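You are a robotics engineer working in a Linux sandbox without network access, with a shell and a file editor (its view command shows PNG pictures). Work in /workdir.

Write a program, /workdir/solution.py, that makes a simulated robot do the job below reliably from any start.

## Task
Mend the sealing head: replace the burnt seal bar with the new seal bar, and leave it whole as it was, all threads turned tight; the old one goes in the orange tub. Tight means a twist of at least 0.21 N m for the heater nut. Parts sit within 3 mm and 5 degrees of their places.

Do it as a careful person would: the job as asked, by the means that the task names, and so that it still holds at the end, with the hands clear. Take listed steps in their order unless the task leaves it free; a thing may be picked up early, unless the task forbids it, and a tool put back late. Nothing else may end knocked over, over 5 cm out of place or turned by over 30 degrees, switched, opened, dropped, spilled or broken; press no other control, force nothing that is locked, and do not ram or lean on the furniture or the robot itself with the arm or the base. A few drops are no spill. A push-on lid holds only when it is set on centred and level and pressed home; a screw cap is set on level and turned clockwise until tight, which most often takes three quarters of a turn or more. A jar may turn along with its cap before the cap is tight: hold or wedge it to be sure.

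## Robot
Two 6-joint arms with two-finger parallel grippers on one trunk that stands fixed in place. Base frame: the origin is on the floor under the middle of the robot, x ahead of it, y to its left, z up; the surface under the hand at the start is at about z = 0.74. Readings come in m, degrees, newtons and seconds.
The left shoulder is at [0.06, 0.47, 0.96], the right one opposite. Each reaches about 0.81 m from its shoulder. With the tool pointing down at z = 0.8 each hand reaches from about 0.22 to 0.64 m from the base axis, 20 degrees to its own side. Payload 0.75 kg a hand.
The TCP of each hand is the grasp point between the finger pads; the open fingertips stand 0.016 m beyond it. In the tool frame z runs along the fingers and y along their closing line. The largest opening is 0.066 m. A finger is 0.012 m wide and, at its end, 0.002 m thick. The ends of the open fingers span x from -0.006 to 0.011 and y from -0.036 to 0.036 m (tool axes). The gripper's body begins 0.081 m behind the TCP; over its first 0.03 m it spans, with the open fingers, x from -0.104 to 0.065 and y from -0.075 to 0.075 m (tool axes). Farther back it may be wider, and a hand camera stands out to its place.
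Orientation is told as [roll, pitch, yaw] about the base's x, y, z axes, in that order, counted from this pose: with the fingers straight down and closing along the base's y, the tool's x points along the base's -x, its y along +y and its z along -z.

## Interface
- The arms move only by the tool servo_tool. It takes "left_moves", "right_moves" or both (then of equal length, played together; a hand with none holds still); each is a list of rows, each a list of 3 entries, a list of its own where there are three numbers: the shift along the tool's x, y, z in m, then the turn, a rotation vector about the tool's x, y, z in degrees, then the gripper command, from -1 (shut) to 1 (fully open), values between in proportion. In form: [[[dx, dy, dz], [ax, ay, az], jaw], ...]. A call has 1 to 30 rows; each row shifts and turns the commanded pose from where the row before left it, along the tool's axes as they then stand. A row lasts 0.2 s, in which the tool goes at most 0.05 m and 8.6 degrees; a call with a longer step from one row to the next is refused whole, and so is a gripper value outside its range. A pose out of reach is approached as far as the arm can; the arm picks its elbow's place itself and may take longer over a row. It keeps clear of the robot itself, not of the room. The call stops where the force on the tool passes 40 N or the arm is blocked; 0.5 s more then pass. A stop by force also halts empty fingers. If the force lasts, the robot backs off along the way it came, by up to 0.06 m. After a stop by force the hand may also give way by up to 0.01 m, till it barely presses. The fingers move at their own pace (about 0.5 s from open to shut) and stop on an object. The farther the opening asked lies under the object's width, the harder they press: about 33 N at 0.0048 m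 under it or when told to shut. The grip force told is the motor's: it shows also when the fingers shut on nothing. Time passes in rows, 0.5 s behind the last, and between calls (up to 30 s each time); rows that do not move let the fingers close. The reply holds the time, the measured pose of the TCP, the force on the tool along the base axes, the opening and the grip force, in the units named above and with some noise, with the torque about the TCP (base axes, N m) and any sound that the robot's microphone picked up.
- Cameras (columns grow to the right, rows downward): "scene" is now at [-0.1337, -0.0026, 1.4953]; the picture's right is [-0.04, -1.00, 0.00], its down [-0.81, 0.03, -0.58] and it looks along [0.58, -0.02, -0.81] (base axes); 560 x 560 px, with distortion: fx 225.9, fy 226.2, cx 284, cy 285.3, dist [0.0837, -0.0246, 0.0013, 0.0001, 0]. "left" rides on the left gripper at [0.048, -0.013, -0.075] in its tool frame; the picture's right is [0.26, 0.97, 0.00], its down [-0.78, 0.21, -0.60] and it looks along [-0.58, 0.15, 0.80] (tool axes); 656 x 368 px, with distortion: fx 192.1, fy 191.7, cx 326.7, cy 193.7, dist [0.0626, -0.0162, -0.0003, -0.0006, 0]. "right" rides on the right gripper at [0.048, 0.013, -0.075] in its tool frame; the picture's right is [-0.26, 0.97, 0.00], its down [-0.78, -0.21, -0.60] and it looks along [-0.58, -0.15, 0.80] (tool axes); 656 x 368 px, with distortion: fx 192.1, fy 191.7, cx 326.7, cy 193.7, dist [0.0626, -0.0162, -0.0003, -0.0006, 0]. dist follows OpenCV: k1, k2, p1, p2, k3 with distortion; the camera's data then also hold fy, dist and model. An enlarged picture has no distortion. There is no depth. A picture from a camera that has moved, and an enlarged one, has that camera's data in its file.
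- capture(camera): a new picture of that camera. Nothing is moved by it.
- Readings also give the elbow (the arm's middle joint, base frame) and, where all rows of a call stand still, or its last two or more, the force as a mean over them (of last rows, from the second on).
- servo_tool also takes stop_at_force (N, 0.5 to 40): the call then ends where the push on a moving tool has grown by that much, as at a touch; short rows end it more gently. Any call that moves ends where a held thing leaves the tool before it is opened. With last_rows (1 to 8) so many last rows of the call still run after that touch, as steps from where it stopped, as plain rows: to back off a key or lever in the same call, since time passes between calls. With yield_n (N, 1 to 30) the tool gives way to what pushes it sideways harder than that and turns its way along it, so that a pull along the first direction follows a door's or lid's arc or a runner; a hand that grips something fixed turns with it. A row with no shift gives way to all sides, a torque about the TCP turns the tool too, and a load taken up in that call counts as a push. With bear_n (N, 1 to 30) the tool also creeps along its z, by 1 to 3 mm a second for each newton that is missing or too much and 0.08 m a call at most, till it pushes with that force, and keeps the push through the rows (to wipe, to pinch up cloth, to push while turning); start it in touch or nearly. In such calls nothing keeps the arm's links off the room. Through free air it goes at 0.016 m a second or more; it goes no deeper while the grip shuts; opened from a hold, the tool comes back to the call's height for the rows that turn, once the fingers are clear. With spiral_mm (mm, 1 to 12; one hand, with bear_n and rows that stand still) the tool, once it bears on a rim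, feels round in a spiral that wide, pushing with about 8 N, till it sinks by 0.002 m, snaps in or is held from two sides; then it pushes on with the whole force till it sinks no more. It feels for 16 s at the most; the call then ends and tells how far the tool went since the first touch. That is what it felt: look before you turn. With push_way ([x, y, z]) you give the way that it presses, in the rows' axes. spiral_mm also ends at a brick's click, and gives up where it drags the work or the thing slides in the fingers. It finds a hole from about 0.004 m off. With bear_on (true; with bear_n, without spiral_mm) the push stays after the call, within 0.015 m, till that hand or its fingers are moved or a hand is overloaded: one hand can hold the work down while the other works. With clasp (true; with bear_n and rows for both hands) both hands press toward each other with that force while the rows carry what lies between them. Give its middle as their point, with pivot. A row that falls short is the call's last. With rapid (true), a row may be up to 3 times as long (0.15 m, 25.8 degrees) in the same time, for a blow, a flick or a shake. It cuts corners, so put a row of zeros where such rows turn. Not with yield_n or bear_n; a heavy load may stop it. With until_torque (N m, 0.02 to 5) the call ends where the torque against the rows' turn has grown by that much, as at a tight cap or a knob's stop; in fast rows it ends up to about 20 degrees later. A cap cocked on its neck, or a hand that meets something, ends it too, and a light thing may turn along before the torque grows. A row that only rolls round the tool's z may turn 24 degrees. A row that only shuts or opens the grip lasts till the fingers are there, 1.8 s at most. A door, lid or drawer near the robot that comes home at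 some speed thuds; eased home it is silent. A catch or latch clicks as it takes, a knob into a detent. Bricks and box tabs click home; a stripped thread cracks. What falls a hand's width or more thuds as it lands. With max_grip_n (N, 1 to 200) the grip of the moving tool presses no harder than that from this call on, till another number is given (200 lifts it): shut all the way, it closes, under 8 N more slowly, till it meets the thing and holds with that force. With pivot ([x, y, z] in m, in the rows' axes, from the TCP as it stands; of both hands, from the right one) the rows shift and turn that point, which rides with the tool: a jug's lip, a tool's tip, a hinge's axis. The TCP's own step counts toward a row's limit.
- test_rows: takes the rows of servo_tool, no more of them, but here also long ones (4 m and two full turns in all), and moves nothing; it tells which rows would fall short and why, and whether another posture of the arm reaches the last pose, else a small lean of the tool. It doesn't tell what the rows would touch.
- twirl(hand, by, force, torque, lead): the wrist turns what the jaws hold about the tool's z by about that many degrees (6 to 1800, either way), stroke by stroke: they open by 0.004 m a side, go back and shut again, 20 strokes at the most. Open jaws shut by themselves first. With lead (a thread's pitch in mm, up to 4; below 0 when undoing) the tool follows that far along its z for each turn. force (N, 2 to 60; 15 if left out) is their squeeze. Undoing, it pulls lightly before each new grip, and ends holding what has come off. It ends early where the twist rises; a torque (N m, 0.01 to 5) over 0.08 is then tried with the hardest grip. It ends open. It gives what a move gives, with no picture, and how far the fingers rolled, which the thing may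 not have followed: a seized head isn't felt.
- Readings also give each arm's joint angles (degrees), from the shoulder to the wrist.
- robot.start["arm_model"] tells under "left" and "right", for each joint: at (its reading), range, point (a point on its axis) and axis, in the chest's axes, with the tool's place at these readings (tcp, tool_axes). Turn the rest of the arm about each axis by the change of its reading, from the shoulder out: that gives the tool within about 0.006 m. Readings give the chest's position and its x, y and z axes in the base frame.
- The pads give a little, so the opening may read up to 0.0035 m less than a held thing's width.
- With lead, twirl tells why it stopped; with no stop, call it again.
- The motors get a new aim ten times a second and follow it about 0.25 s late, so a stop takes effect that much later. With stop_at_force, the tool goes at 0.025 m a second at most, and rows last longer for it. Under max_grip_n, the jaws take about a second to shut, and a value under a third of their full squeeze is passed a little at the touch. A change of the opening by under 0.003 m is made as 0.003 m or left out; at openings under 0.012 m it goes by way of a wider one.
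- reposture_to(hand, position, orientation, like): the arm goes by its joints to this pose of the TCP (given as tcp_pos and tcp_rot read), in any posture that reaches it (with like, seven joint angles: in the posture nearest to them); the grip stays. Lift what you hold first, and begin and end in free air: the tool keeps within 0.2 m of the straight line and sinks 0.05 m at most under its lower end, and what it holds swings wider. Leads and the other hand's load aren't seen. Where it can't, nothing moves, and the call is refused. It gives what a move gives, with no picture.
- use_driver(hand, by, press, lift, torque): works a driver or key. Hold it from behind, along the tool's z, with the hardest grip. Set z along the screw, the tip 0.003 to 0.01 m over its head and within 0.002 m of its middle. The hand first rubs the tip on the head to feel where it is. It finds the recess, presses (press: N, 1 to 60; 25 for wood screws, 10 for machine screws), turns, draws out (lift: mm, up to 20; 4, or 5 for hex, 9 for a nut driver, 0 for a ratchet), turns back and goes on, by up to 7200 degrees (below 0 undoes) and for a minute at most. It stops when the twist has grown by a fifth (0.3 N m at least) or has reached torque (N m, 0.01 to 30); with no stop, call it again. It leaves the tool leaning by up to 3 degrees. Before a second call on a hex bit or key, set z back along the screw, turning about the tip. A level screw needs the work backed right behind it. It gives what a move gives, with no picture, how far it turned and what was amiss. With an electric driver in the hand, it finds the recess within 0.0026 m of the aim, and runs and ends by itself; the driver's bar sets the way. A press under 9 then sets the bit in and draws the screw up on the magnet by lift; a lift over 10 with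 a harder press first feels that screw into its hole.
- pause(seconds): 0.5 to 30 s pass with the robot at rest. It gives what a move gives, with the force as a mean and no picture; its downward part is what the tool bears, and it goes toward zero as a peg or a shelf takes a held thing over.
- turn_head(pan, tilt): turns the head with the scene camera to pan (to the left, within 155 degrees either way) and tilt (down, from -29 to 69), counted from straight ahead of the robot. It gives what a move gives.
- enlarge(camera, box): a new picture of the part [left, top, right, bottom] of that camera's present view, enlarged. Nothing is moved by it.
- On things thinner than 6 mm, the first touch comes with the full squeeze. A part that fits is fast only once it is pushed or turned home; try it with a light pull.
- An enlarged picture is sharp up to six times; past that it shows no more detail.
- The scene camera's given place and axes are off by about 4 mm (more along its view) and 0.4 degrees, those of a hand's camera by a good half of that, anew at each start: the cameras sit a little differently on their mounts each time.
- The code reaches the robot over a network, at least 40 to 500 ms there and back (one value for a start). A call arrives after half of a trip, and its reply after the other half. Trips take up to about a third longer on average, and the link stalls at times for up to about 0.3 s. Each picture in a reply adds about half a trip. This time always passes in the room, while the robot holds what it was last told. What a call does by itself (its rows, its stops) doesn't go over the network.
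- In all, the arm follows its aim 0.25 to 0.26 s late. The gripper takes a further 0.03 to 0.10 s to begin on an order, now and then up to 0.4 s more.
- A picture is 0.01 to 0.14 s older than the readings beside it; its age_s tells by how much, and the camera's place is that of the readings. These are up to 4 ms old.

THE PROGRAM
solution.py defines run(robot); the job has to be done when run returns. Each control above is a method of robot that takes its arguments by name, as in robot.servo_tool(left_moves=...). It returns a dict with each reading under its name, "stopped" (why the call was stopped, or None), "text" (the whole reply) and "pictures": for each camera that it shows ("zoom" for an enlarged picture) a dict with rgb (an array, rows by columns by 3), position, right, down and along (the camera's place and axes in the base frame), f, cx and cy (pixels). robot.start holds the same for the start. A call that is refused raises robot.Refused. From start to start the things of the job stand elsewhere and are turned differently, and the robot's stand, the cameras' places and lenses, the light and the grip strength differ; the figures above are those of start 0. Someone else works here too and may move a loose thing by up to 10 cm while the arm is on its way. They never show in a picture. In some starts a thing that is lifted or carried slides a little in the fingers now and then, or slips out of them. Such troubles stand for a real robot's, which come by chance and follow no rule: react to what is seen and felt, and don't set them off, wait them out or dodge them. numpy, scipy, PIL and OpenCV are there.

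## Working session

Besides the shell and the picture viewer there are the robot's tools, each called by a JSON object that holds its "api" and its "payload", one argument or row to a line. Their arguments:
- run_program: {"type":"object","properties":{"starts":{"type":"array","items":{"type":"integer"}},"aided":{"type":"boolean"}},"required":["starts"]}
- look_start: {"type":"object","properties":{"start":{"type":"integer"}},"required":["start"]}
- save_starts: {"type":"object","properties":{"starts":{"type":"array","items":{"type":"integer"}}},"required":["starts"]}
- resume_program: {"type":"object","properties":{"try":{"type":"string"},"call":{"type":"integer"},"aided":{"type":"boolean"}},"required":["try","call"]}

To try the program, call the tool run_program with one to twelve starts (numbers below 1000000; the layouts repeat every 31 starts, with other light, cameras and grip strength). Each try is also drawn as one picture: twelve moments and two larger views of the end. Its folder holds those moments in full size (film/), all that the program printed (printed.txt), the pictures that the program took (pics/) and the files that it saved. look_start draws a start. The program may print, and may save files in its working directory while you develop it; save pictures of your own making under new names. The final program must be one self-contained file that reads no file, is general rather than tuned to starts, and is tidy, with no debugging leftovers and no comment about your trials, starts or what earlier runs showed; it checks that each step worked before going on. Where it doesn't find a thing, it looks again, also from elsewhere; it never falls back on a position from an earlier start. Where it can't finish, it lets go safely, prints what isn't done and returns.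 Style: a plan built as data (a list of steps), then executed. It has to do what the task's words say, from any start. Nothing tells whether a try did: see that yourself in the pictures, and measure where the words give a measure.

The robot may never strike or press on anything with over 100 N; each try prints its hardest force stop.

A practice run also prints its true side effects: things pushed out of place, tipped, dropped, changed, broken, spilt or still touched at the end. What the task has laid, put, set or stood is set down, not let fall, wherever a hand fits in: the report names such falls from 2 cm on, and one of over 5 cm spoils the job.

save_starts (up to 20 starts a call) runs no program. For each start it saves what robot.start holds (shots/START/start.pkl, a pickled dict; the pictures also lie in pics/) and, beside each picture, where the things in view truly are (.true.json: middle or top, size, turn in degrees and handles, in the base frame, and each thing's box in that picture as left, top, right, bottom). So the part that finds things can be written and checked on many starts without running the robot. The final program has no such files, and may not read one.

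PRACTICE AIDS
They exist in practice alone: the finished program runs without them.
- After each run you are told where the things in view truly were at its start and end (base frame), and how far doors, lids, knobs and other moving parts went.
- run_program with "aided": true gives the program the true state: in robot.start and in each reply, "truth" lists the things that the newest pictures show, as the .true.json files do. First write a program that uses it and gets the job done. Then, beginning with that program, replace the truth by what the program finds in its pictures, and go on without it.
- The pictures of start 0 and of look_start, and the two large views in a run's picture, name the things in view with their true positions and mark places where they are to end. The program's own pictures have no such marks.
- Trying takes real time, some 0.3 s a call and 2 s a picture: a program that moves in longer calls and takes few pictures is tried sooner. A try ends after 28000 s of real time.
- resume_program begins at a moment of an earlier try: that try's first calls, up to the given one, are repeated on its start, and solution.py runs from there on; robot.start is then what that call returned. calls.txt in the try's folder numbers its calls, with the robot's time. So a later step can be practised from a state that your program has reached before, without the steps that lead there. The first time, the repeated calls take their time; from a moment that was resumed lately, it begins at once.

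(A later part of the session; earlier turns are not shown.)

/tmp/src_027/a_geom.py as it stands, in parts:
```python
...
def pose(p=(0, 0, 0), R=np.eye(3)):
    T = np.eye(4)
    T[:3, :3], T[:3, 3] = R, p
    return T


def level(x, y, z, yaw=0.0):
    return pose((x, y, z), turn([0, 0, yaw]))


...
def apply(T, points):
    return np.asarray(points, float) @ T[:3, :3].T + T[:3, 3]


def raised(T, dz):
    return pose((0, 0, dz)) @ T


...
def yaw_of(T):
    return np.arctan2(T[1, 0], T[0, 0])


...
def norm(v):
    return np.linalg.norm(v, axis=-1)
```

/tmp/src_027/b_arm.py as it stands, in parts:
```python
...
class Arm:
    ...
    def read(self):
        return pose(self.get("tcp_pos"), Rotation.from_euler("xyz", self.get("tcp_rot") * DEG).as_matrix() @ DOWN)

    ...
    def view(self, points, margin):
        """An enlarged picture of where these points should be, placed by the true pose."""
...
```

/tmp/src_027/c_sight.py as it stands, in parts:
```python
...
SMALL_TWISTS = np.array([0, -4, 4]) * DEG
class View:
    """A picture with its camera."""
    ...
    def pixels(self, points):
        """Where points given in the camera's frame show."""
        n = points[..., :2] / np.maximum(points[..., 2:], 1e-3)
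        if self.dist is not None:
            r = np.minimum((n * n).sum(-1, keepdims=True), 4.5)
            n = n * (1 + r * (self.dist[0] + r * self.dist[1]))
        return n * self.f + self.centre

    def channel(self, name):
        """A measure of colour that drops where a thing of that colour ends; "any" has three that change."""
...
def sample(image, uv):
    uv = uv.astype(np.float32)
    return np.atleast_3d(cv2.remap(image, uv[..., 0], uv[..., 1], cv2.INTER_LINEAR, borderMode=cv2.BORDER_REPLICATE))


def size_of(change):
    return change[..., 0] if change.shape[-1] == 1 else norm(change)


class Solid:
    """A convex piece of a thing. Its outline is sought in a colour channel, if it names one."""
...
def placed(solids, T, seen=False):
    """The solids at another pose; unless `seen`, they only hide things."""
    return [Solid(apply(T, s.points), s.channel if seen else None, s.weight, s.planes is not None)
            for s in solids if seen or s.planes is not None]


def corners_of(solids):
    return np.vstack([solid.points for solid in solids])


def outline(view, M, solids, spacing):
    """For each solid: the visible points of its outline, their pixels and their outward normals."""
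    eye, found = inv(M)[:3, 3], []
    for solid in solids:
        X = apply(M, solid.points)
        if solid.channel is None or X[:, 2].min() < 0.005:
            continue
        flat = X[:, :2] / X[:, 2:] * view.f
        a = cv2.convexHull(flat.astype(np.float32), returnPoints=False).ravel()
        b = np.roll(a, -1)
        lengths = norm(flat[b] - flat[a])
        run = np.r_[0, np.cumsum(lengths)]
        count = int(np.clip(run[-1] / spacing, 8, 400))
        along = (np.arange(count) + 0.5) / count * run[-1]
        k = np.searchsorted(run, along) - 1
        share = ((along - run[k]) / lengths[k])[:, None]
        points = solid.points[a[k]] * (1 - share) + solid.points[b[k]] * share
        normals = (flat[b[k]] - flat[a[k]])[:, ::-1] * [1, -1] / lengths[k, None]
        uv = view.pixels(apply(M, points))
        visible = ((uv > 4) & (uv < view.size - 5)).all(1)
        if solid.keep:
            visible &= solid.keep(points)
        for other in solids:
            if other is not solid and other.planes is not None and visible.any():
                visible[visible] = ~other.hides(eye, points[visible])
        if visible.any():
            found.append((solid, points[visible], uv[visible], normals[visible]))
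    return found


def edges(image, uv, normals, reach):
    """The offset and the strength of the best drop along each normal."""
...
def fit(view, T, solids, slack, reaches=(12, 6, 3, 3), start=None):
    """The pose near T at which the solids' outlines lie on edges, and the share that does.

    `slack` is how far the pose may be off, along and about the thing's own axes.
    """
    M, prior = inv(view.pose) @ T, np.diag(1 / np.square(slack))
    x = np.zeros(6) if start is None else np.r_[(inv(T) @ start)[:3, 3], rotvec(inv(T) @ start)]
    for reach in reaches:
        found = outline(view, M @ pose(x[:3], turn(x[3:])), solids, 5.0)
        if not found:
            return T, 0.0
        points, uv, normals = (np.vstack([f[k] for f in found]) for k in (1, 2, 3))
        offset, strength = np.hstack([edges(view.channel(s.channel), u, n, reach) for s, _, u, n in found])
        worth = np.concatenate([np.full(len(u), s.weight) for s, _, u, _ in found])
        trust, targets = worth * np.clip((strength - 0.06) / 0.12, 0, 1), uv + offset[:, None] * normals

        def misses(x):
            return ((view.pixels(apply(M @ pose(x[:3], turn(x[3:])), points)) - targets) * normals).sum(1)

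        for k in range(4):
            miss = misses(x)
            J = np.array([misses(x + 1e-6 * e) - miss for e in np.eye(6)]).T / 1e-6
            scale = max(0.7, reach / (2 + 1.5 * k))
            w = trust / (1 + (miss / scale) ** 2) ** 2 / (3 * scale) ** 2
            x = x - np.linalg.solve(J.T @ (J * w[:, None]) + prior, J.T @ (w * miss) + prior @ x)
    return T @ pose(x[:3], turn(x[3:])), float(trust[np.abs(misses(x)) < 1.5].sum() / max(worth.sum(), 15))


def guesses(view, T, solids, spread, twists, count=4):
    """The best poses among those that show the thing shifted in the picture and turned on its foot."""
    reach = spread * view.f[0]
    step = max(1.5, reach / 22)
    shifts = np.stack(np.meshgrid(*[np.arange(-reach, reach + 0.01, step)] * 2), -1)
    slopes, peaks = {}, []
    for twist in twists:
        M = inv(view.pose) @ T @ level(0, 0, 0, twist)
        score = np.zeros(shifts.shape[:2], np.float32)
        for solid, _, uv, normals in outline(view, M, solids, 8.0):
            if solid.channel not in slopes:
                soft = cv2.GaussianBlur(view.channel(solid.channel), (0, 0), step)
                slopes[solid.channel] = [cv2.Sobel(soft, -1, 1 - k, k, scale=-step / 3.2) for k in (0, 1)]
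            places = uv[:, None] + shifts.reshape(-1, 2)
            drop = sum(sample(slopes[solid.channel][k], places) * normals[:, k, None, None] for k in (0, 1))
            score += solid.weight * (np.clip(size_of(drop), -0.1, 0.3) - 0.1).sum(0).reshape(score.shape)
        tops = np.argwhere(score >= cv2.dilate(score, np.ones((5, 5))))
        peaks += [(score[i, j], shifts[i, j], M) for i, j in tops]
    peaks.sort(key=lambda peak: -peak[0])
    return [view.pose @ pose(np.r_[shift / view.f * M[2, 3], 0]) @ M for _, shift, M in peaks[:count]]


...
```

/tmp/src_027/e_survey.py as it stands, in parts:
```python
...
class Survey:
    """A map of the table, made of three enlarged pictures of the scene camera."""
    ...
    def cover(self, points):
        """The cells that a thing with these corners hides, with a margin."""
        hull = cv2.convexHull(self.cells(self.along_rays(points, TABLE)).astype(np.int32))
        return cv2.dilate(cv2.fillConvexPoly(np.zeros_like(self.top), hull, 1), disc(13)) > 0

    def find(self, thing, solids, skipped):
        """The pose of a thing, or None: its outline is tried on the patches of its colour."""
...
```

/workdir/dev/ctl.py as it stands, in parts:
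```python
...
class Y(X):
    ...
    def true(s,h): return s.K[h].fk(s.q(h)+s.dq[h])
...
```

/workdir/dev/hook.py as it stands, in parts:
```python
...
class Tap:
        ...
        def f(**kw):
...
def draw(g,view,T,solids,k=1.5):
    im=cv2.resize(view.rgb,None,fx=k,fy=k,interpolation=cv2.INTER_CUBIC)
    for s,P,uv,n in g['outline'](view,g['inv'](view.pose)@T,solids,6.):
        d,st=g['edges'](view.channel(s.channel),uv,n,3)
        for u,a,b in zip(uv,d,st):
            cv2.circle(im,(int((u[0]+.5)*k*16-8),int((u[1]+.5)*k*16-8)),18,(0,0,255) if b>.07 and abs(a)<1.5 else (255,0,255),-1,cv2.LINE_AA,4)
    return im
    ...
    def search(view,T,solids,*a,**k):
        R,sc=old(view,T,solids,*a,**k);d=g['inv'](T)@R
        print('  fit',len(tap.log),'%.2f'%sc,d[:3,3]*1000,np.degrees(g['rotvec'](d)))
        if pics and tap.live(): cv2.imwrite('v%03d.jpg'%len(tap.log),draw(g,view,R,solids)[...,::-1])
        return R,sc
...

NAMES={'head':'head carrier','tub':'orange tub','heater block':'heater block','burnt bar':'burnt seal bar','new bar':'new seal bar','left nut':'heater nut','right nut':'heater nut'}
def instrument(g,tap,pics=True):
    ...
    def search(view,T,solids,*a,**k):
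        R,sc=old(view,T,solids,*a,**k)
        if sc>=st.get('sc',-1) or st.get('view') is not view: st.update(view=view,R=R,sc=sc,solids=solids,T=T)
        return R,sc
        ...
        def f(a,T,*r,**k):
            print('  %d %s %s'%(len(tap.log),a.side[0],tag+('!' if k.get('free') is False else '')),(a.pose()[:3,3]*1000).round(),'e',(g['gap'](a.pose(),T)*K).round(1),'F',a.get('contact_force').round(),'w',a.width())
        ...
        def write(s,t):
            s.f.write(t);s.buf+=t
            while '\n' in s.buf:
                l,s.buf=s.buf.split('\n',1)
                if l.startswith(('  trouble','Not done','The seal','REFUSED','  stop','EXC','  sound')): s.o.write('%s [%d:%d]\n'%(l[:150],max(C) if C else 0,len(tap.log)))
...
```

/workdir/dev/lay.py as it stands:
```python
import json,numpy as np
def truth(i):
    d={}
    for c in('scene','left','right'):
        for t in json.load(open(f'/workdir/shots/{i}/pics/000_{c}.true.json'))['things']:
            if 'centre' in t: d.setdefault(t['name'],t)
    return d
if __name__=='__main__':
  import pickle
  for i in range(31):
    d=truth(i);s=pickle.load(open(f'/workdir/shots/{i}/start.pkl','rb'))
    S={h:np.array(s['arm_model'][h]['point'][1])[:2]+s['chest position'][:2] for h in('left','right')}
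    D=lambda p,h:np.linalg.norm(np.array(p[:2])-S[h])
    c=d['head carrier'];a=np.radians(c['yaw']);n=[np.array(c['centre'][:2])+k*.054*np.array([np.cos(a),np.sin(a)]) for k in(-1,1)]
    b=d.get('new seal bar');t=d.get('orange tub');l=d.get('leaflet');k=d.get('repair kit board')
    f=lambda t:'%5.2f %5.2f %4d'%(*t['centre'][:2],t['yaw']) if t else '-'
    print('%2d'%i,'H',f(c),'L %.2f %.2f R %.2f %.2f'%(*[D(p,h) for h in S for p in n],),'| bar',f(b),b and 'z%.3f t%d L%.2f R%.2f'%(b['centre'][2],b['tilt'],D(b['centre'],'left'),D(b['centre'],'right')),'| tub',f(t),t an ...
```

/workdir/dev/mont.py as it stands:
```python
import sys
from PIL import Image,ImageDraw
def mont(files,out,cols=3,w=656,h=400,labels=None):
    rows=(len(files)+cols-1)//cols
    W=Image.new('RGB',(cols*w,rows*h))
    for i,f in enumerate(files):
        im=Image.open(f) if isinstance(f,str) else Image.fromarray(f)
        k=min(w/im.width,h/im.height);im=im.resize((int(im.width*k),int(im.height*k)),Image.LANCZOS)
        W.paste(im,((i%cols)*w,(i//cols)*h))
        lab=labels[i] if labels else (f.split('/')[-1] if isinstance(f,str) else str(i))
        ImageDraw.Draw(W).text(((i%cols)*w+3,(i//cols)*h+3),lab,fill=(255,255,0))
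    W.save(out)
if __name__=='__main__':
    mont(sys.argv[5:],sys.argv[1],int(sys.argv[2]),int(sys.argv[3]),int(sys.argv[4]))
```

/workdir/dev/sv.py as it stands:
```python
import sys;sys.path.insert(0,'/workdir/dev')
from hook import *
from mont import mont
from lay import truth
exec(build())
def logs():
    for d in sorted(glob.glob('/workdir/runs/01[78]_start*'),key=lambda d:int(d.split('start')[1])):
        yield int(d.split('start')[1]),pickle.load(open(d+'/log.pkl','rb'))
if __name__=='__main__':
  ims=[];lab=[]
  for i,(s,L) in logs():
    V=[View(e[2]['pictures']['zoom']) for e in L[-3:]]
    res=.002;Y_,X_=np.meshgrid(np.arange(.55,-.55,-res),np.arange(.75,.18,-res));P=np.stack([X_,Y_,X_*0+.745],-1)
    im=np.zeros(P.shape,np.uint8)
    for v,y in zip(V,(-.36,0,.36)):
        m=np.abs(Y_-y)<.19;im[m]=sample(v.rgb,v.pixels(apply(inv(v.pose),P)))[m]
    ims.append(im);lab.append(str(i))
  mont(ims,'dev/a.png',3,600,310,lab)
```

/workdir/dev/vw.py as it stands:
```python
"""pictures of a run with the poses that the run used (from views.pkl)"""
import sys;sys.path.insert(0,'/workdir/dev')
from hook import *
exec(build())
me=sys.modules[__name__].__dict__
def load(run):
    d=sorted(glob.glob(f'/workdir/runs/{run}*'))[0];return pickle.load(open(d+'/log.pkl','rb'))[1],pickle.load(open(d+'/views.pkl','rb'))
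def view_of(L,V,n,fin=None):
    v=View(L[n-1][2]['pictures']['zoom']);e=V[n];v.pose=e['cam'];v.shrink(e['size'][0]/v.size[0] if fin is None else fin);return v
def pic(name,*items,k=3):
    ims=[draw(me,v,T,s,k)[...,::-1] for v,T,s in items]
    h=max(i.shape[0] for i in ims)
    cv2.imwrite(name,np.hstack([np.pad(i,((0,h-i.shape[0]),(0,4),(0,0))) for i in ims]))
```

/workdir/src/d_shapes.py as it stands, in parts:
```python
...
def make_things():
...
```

View /tmp/m.png

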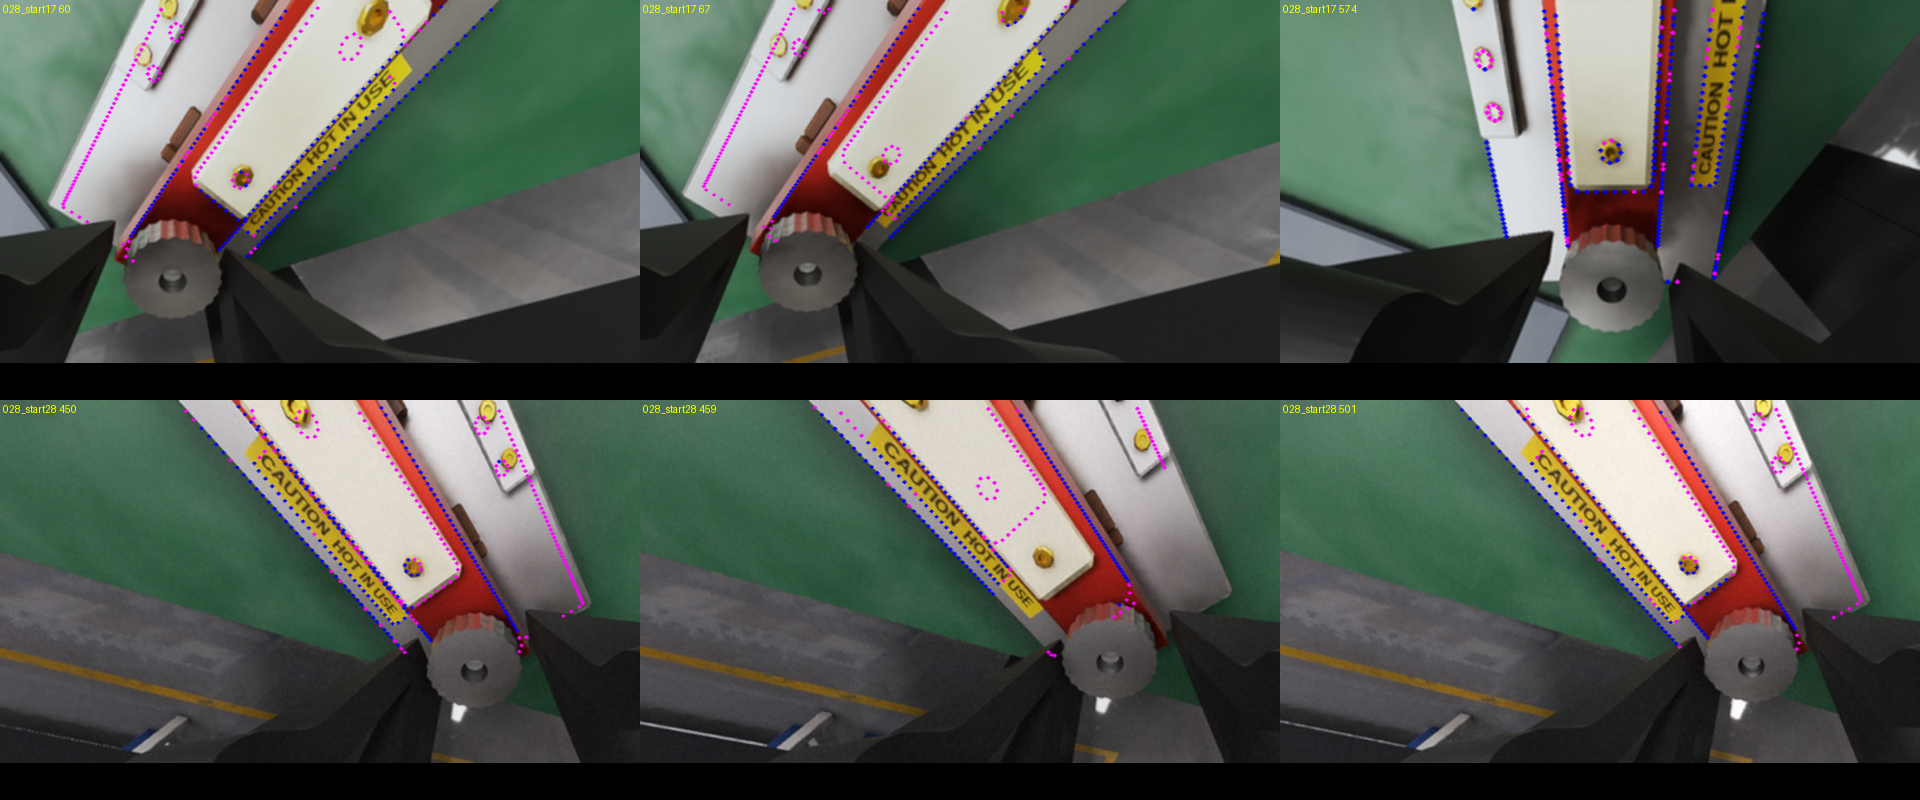

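```bash
cd /workdir && python3 - <<'E'
p='src/c_sight.py';s=open(p).read()
s=s.replace('''    """For each solid: the visible points of its outline, their pixels and their outward normals."""''','''    """For each solid: the visible points of its outline, their pixels, outward normals and worths.

    Points on long sides are worth less, so that corners and screws get their say.
    """''')
s=s.replace('''            found.append((solid, points[visible], uv[visible], normals[visible]))''','''            side = np.round(np.arctan2(*normals[visible].T) / (45 * DEG)).astype(int) % 8
            worth = solid.weight * np.sqrt(40 / spacing / np.bincount(side)[side])
            found.append((solid, points[visible], uv[visible], normals[visible], worth))''')
s=s.replace('''        points, uv, normals = (np.vstack([f[k] for f in found]) for k in (1, 2, 3))
        offset, strength = np.hstack([edges(view.channel(s.channel), u, n, reach) for s, _, u, n in found])
        worth = np.concatenate([np.full(len(u), s.weight) for s, _, u, _ in found])
''','''        points, uv, normals, worth = (np.concatenate([f[k] for f in found]) for k in (1, 2, 3, 4))
        offset, strength = np.hstack([edges(view.channel(s.channel), u, n, reach) for s, _, u, n, _ in found])
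''')
s=s.replace("for solid, _, uv, normals in outline(view, M, solids, 8.0):","for solid, _, uv, normals, worth in outline(view, M, solids, 8.0):")
s=s.replace("score += solid.weight * (np.clip(size_of(drop), -0.1, 0.3) - 0.1).sum(0).reshape(score.shape)","score += (worth @ (np.clip(size_of(drop), -0.1, 0.3) - 0.1)).reshape(score.shape)")
open(p,'w').write(s)
p='dev/hook.py';s=open(p).read()
s=s.replace("for s,P,uv,n in g['outline']","for s,P,uv,n,w in g['outline']")
open(p,'w').write(s)
E
cd dev && cat > sc4.py <<'E'
"""reference poses for recorded head views"""
from vw import *
import multiprocessing as mp
def solids_of(e,nuts=True):
    S=[Solid(*s) for s in e['solids']]
    if nuts:
        out=[]
        for s in S:
            c=s.points.mean(0)
            if len(s.points)==48 and s.channel is None and abs(abs(c[0])-STUD_X)<1e-5 and abs(c[1])<1e-5: out+=placed(NUT,pose([c[0],0,c[2]-.0095]),True)
            else: out.append(s)
        S=out
    return S
def job(run):
    L,V=load(run);res=[]
    for n,e in V.items():
        if e['tag']!='see head' or 'pictures' not in L[n-1][2]: continue
        v=view_of(L,V,n);S=solids_of(e);c=[]
        for dz in (0,.004,.008,.012,-.005):
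            T=raised(e['T'],dz)
            c.append(search(v,T,S,[.02,.02,.006,2*DEG,2*DEG,10*DEG],WIDE,SMALL_TWISTS))
            if c[-1][1]>.68: break
        R,sc=max(c,key=lambda x:x[1])
        if sc>.3: res.append((run,n,v.rgb,v.pose,v.f,v.centre,e,R,sc))
    return res
def mkview(r):
    v=View.__new__(View);v.rgb,v.pose,v.f,v.centre=r[2:6];v.size=np.array(v.rgb.shape[1::-1]);v.dist=None;v.channels={};return v
if __name__=='__main__':
    cv2.setNumThreads(1)
    with mp.Pool(2) as p: R=sum(p.map(job,sys.argv[1:],1),[])
    pickle.dump(R,open('/tmp/sc4.pkl','wb'));print(len(R),np.percentile([r[-1] for r in R],[0,5,25,50,95]))
    from mont import mont
    R.sort(key=lambda r:r[-1])
    mont([draw(me,mkview(r),r[7],solids_of(r[6]),1.2) for r in R[:9]],'/tmp/m.png',3,640,370,['%s %d %.2f'%(r[0],r[1],r[-1]) for r in R[:9]])
E
time OMP_NUM_THREADS=1 python3 sc4.py 028_start17 028_start28 028_start1 027 2>&1 | tail -3
```

```text
273 [0.39 0.52 0.6  0.67 0.75]
real	2m51.648s
user	5m14.525s
sys	0m5.655s
```

View /tmp/m.png

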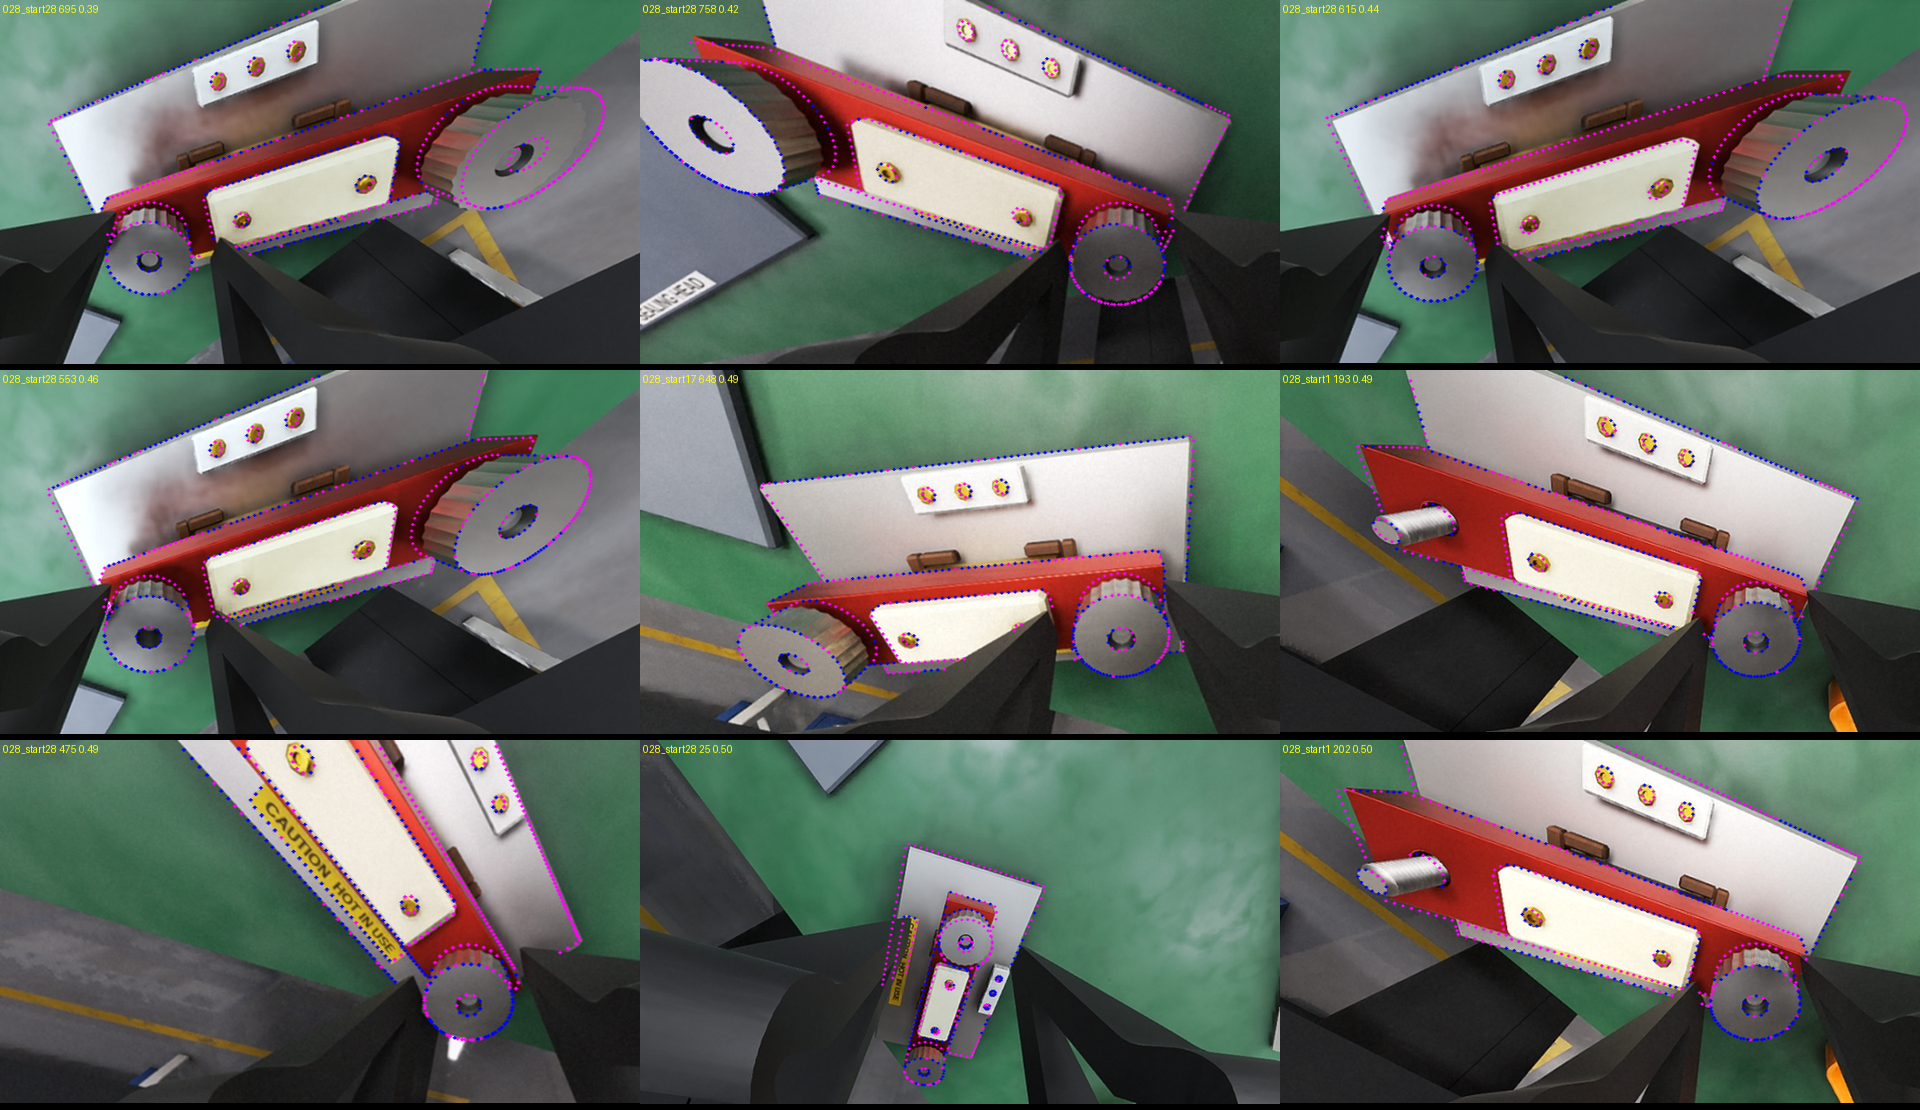

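```bash
cd /workdir/dev && cat > sc5.py <<'E'
from sc4 import *
R=pickle.load(open('/tmp/sc4.pkl','rb'))
R=[r for r in R if r[3][2,3]<0.93][::2]
pts=np.array([[-.054,0,.06],[.054,0,.06]])
def one(a):
    i,nuts,zs=a;r=R[i];rng=np.random.default_rng(i);v=mkview(r);S=solids_of(r[6],nuts);ref=r[7]
    T=ref@level(*(rng.normal(size=3)*[.004,.004,.0012]),rng.normal()*1.5*DEG)
    res=[fit(v,T,S,[.02,.02,zs,2*DEG,2*DEG,10*DEG],start=st) for st in [T]+guesses(v,T,S,WIDE,SMALL_TWISTS)]
    k=norm(apply(ref,pts)-r[3][:3,3]).argmin()
    d=np.array([norm(apply(P,pts)-apply(ref,pts))[k] for P,_ in res]);sc=np.array([s for _,s in res])
    return d[sc.argmax()],sc.max(),sc[d>.003].max() if (d>.003).any() else 0
if __name__=='__main__':
    cv2.setNumThreads(1);print(len(R))
    for nuts,zs in ((False,.006),(True,.006),(True,.002)):
        with mp.Pool(2) as p: a=np.array(p.map(one,[(i,nuts,zs) for i in range(len(R))]))
        print(nuts,zs,'err mm',(np.percentile(a[:,0],[50,90,95,100])*1000).round(1),'n>2mm',(a[:,0]>.002).sum(),'score',np.percentile(a[:,1],[0,5,50]).round(2),'false',np.percentile(a[:,2],[50,95,100]).round(2),'margin',np.sort(a[:,1]-a[:,2])[:6].round(2))
E
time OMP_NUM_THREADS=1 python3 sc5.py
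```

```text
97
False 0.006 err mm [0.6 1.3 1.7 2.9] n>2mm 1 score [0.22 0.51 0.68] false [0.29 0.49 0.67] margin [0.03 0.1  0.17 0.17 0.18 0.19]
True 0.006 err mm [0.1 0.7 0.9 2. ] n>2mm 0 score [0.25 0.45 0.63] false [0.2  0.36 0.5 ] margin [0.09 0.11 0.18 0.21 0.23 0.24]
True 0.002 err mm [0.2 0.7 1.1 2.3] n>2mm 2 score [0.22 0.47 0.62] false [0.19 0.38 0.48] margin [0.08 0.08 0.14 0.21 0.21 0.24]
real	0m47.769s
user	1m27.592s
sys	0m1.912s
```

```bash
cd /workdir/dev && cat > sc6.py <<'E'
from sc4 import *
import collections
def job2(run):
    L,V=load(run);res=[]
    for n,e in V.items():
        if e['tag']=='see head' or 'pictures' not in L[n-1][2] or e['sc']<.35: continue
        v=view_of(L,V,n);S=solids_of(e,False)
        sl=[.002,.002,.006,DEG,DEG,DEG] if 'seat' in e['tag'] and 'nut' in e['tag'] else [0.006, 0.002, 0.006, 0.4 * DEG, 6 * DEG, 0.4 * DEG] if e['tag']=='load' else [.005]*3+[6*DEG]*3
        R,sc=fit(v,e['R'],S,sl)
        res.append((e['tag'].split(' rise')[0].replace('left ','').replace('right ','')+str(len(S)),e['sc'],sc,norm(R[:3,3]-e['R'][:3,3])*1000))
    return res
if __name__=='__main__':
    with mp.Pool(2) as p: R=sum(p.map(job2,sys.argv[1:],1),[])
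    for k in sorted({r[0] for r in R}):
        a=np.array([r[1:] for r in R if r[0]==k]);print(k,len(a),'old',np.percentile(a[:,0],[0,50]),'new',np.percentile(a[:,1],[0,50]),'shift',np.percentile(a[:,2],[50,100]))
E
OMP_NUM_THREADS=1 python3 sc6.py 028_start17 028_start28 028_start1 027
cat > sv2.py <<'E'
from sv import *
for i,(s,L) in logs():
    t0=time.time();S=Survey([View(e[2]['pictures']['zoom']) for e in L[-3:]]);T=truth(i);th=make_things()
    head=CARRIER+placed(BLOCK,level(0,0,.042),True)+[s for k in(-1,1) for s in placed(NUT,level(k*STUD_X,0,.06),True)]
    out=[];oth=S.top<0
    for n,k in(('head carrier','head'),('orange tub','tub'),('new seal bar','new bar'),('','left nut'),('','burnt bar'),('','heater block')):
        t=th[k];t.rating=0;sol=head if k=='head' else t.solids;P=S.find(t,sol,oth if t.alone else S.top<0);per=360/t.repeats
        if n: oth=oth|S.cover(apply(P,corners_of(sol)))
        if n in T and P is not None: out.append('%.2f %s %4.0f'%(S.rating,((P[:2,3]-T[n]['centre'][:2])*1000).round(0),(yaw_of(P)/DEG-T[n]['yaw']+per/2)%per-per/2))
        else: out.append('%.2f'%S.rating)
    col=S.top[:,280];print(i,' | '.join(out),'edge %.3f'%S.points[np.flatnonzero(col).max(),280,0])
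E
python3 sv2.py; python3 - <<'E'
import json
print(json.load(open('/workdir/shots/2/pics/000_scene.true.json')).keys())
for t in json.load(open('/workdir/shots/2/pics/000_scene.true.json'))['things']: print(str(t)[:160])
E
```

```text
load5 29 old [0.55 0.73] new [0.52 0.74] shift [0.2  0.61]
load6 18 old [0.58 0.72] new [0.52 0.69] shift [0.12 1.71]
load8 12 old [0.7  0.76] new [0.61 0.66] shift [0.3  0.88]
seat heater block8 2 old [0.69 0.73] new [0.64 0.65] shift [0.32 0.58]
seat new bar6 2 old [0.78 0.78] new [0.68 0.7 ] shift [0.92 1.03]
seat nut5 128 old [0.41 0.68] new [0.47 0.67] shift [0.18 4.36]
see burnt bar6 2 old [0.68 0.75] new [0.74 0.75] shift [0.25 0.38]
see heater block8 7 old [0.67 0.7 ] new [0.51 0.58] shift [1.31 2.83]
see new bar6 10 old [0.64 0.71] new [0.58 0.7 ] shift [0.22 1.21]
see nut5 16 old [0.75 0.8 ] new [0.71 0.81] shift [0.25 0.74]
see tub4 2 old [0.78 0.81] new [0.67 0.76] shift [0.2  0.29]
1 1.08 [-3. -2.]   -0 | 0.84 [-6. -2.]    1 | 0.70 [-15.  -0.]   54 | 1.13 | 0.75 | 0.00 edge 0.274
2 0.56 [ -46. -333.]  -86 | 0.69 [-7. -7.]   -0 | 1.04 [  4. -11.]   -1 | 0.96 | 0.77 | 0.81 edge 0.276
3 1.01 [-2.  4.]    0 | 0.86 [-4. -1.]   -0 | 1.22 [ 2. 10.]   -0 | 0.91 | 0.41 | 0.00 edge 0.214
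4 0.97 [10.  1.] -180 | 0.64 [ 8. -3.]   -0 | 1.05 [14.  8.]    0 | 0.97 | 0.41 | 0.00 edge 0.234
5 0.92 [-9. -0.] -180 | 0.68 [-10.   0.]    1 | 1.12 [-6. -0.]    1 | 0.97 | 0.00 | 0.00 edge 0.212
6 1.11 [ 3. -3.]    0 | 0.69 [  4. -11.]    0 | 1.11 [ 5. -3.]   -7 | 0.91 | 0.43 | 0.00 edge 0.228
7 1.08 [12. -4.]   -0 | 0.72 [11. -9.]   -0 | 1.07 [21.  1.]   -2 | 0.93 | 0.68 | 0.00 edge 0.288
8 1.06 [-2.  6.]    0 | 0.70 [ 0. -1.]   -0 | 1.28 [ 4. 10.]    0 | 1.07 | 0.47 | 0.00 edge 0.226
9 0.94 [-9.  0.]   -0 | 0.63 [-13.   4.]   -0 | 1.20 [-10.  -3.]   -1 | 0.94 | 0.42 | 0.00 edge 0.214
10 1.16 [16. -2.]    0 | 0.81 [17. -7.]    0 | 1.21 [18.  2.]    0 | 0.99 | 0.87 | 0.00 edge 0.292
11 1.05 [1. 3.]    0 | 0.66 [ 8. -2.]    0 | 0.63 [-11.   6.]    6 | 0.88 | 0.79 | 0.00 edge 0.280
12 1.11 [9. 9.]    0 | 0.81 [6. 7.]   -0 | 0.64 [ 428. -378.]   -0 | 0.89 | 0.81 | 0.00 edge 0.284
17 1.02 [10. -0.]    1 | 0.93 [ 8. -3.]    0 | 1.14 [11.  1.]    1 | 0.95 | 0.79 | 0.00 edge 0.236
25 1.14 [1. 3.]    0 | 0.77 [-0.  2.]    0 | 0.60 [-16.   4.]   18 | 0.90 | 0.69 | 0.00 edge 0.276
27 1.12 [-6. -2.]    0 | 0.77 [-0. -6.]   -1 | 1.15 [-9. -3.]    0 | 0.83 | 0.80 | 0.00 edge 0.322
28 1.12 [-2.  5.]   -0 | 0.81 [-5. -1.]    1 | 1.17 [-5.  4.]    0 | 1.12 | 0.67 | 0.00 edge 0.274
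29 0.48 [-24.  -5.]  179 | 0.74 [-12.   1.]   -0 | 0.77 [-48.   4.]  -78 | 0.90 | 0.86 | 0.00 edge 0.322
30 1.10 [ 4. -6.]    0 | 0.66 [ 2. -6.]    0 | 1.10 [ 3. -6.]    0 | 0.97 | 0.30 | 0.00 edge 0.220
dict_keys(['time_s', 'things'])
{'name': 'head carrier', 'centre': [0.503, 0.131, 0.778], 'size': [0.17, 0.096, 0.076], 'yaw': -20.0, 'tilt': 0, 'foot_top_z': [0.74, 0.816], 'box': [267, 211, 
{'name': 'new seal bar', 'centre': [0.428, 0.382, 0.758], 'size': [0.06, 0.024, 0.02], 'yaw': 81.0, 'tilt': 0, 'foot_top_z': [0.748, 0.768], 'box': [208, 231, 2
{'name': 'heater block', 'centre': [0.503, 0.131, 0.795], 'size': [0.14, 0.03, 0.026], 'yaw': -20.0, 'tilt': 0, 'foot_top_z': [0.782, 0.808], 'box': [277, 214, 
{'name': 'heater nut', 'centre': [0.452, 0.149, 0.809], 'size': [0.029, 0.029, 0.018], 'yaw': -20.0, 'tilt': 0, 'foot_top_z': [0.8, 0.818], 'box': [279, 228, 28
{'name': 'heater nut', 'centre': [0.554, 0.112, 0.809], 'size': [0.029, 0.029, 0.018], 'yaw': -20.0, 'tilt': 0, 'foot_top_z': [0.8, 0.818], 'box': [296, 208, 30
{'name': 'orange tub', 'top': [0.45, -0.194, 0.743], 'size': [0.13, 0.09], 'yaw': -102.0}
{'name': 'orange tub', 'centre': [0.45, -0.194, 0.757], 'size': [0.15, 0.11, 0.035], 'yaw': -102.0, 'tilt': 0, 'foot_top_z': [0.74, 0.775], 'box': [359, 238, 41
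{'name': 'repair kit board', 'centre': [0.458, 0.424, 0.744], 'size': [0.28, 0.26, 0.008], 'yaw': -100.0, 'tilt': 0, 'foot_top_z': [0.74, 0.748], 'box': [156, 1
```

```bash
cd /workdir && python3 - <<'E'
p='src/c_sight.py';s=open(p).read()
s=s.replace("worth = solid.weight * np.sqrt(40 / spacing / np.bincount(side)[side])","worth = solid.weight * np.minimum(1, np.sqrt(25 / spacing / np.bincount(side)[side]))")
open(p,'w').write(s)
E
cd dev; python3 sv2.py | cut -c1-120; sed -i 's/((False,.006),(True,.006),(True,.002))/((True,.006),(True,.003))/' sc5.py; OMP_NUM_THREADS=1 python3 sc5.py
cat > t16.py <<'E'
from sv import *
s,L=pickle.load(open('/workdir/runs/028_start2/log.pkl','rb'))
S=Survey([View(e[2]['pictures']['zoom']) for e in L[4:7]])
im=np.zeros(S.points.shape,np.uint8)
for v,y in zip(S.views,S.STRIPS):
    m=np.abs(S.points[...,1]-y)<.19;im[m]=sample(v.rgb,v.pixels(apply(inv(v.pose),S.points)))[m]
mont([im,np.dstack([S.top*120,S.green*255,S.ground*200]).astype(np.uint8)],'/tmp/m.png',2,900,470)
E
python3 t16.py
```

```text
1 1.03 [-3. -2.]   -0 | 0.85 [-6. -2.]    1 | 0.90 [-3. -3.]   -1 | 0.96 | 0.67 | 0.00 edge 0.274
2 0.97 [ -4. -11.]   -0 | 0.73 [-7. -7.]   -1 | 1.09 [  4. -11.]   -0 | 0.92 | 0.89 | 0.00 edge 0.276
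3 1.04 [-3.  4.]    0 | 0.85 [-4. -1.]   -0 | 1.21 [ 2. 10.]   -0 | 0.94 | 0.44 | 0.00 edge 0.214
4 1.08 [9. 1.]    0 | 0.66 [ 8. -3.]    0 | 1.05 [14.  8.]    1 | 0.96 | 0.33 | 0.00 edge 0.234
5 0.92 [-9.  0.] -180 | 0.70 [-10.  -3.]    1 | 1.15 [-6. -0.]    1 | 0.90 | 0.00 | 0.00 edge 0.212
6 1.12 [ 3. -3.]    0 | 0.70 [  4. -11.]    0 | 1.14 [ 5. -3.]   -7 | 0.90 | 0.47 | 0.00 edge 0.228
7 1.01 [12. -3.]   -0 | 0.68 [ 14. -11.]   -4 | 1.15 [22.  1.]   -1 | 0.93 | 0.58 | 0.00 edge 0.288
8 1.03 [-2.  6.]    0 | 0.71 [ 0. -1.]   -0 | 1.26 [ 4. 10.]    0 | 0.99 | 0.50 | 0.00 edge 0.226
9 0.92 [-8.  1.]   -0 | 0.62 [-13.   4.]   -0 | 1.14 [-10.  -3.]   -1 | 0.97 | 0.40 | 0.00 edge 0.214
10 1.18 [16. -2.]    0 | 0.86 [17. -7.]    0 | 1.22 [18.  2.]    0 | 1.02 | 0.90 | 0.00 edge 0.292
11 1.04 [1. 3.]    0 | 0.72 [ 8. -2.]    0 | 0.84 [-1.  1.]    0 | 0.92 | 0.80 | 0.00 edge 0.280
12 1.07 [9. 9.]    0 | 0.79 [6. 7.]   -0 | 0.57 [ 428. -379.]   -0 | 0.79 | 0.78 | 0.00 edge 0.284
17 0.99 [10. -0.]    1 | 0.95 [ 8. -3.]    0 | 1.20 [11.  1.]    1 | 0.92 | 0.71 | 0.00 edge 0.236
25 1.11 [1. 3.]    0 | 0.76 [-0.  2.]    0 | 0.51 [-16.   5.]   18 | 0.93 | 0.69 | 0.00 edge 0.276
27 1.07 [-6. -2.]    0 | 0.74 [-0. -5.]   -0 | 1.11 [-9. -3.]    0 | 0.81 | 0.88 | 0.00 edge 0.322
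28 1.12 [-3.  5.]   -0 | 0.80 [-5. -1.]    1 | 1.17 [-5.  4.]    0 | 0.97 | 0.60 | 0.00 edge 0.274
29 0.47 [-34.  -9.]  177 | 0.75 [-12.   1.]   -0 | 1.07 [0. 3.]   -4 | 0.94 | 0.74 | 0.00 edge 0.322
30 1.04 [ 4. -6.]    0 | 0.67 [ 2. -6.]    0 | 1.14 [ 3. -6.]    0 | 0.93 | 0.36 | 0.00 edge 0.220
97
True 0.006 err mm [0.2 0.7 1.  1.8] n>2mm 0 score [0.34 0.5  0.64] false [0.22 0.44 0.48] margin [0.09 0.2  0.22 0.25 0.25 0.26]
True 0.003 err mm [0.2 0.7 1.  1.8] n>2mm 0 score [0.34 0.48 0.62] false [0.22 0.42 0.53] margin [0.05 0.24 0.24 0.25 0.27 0.27]
```

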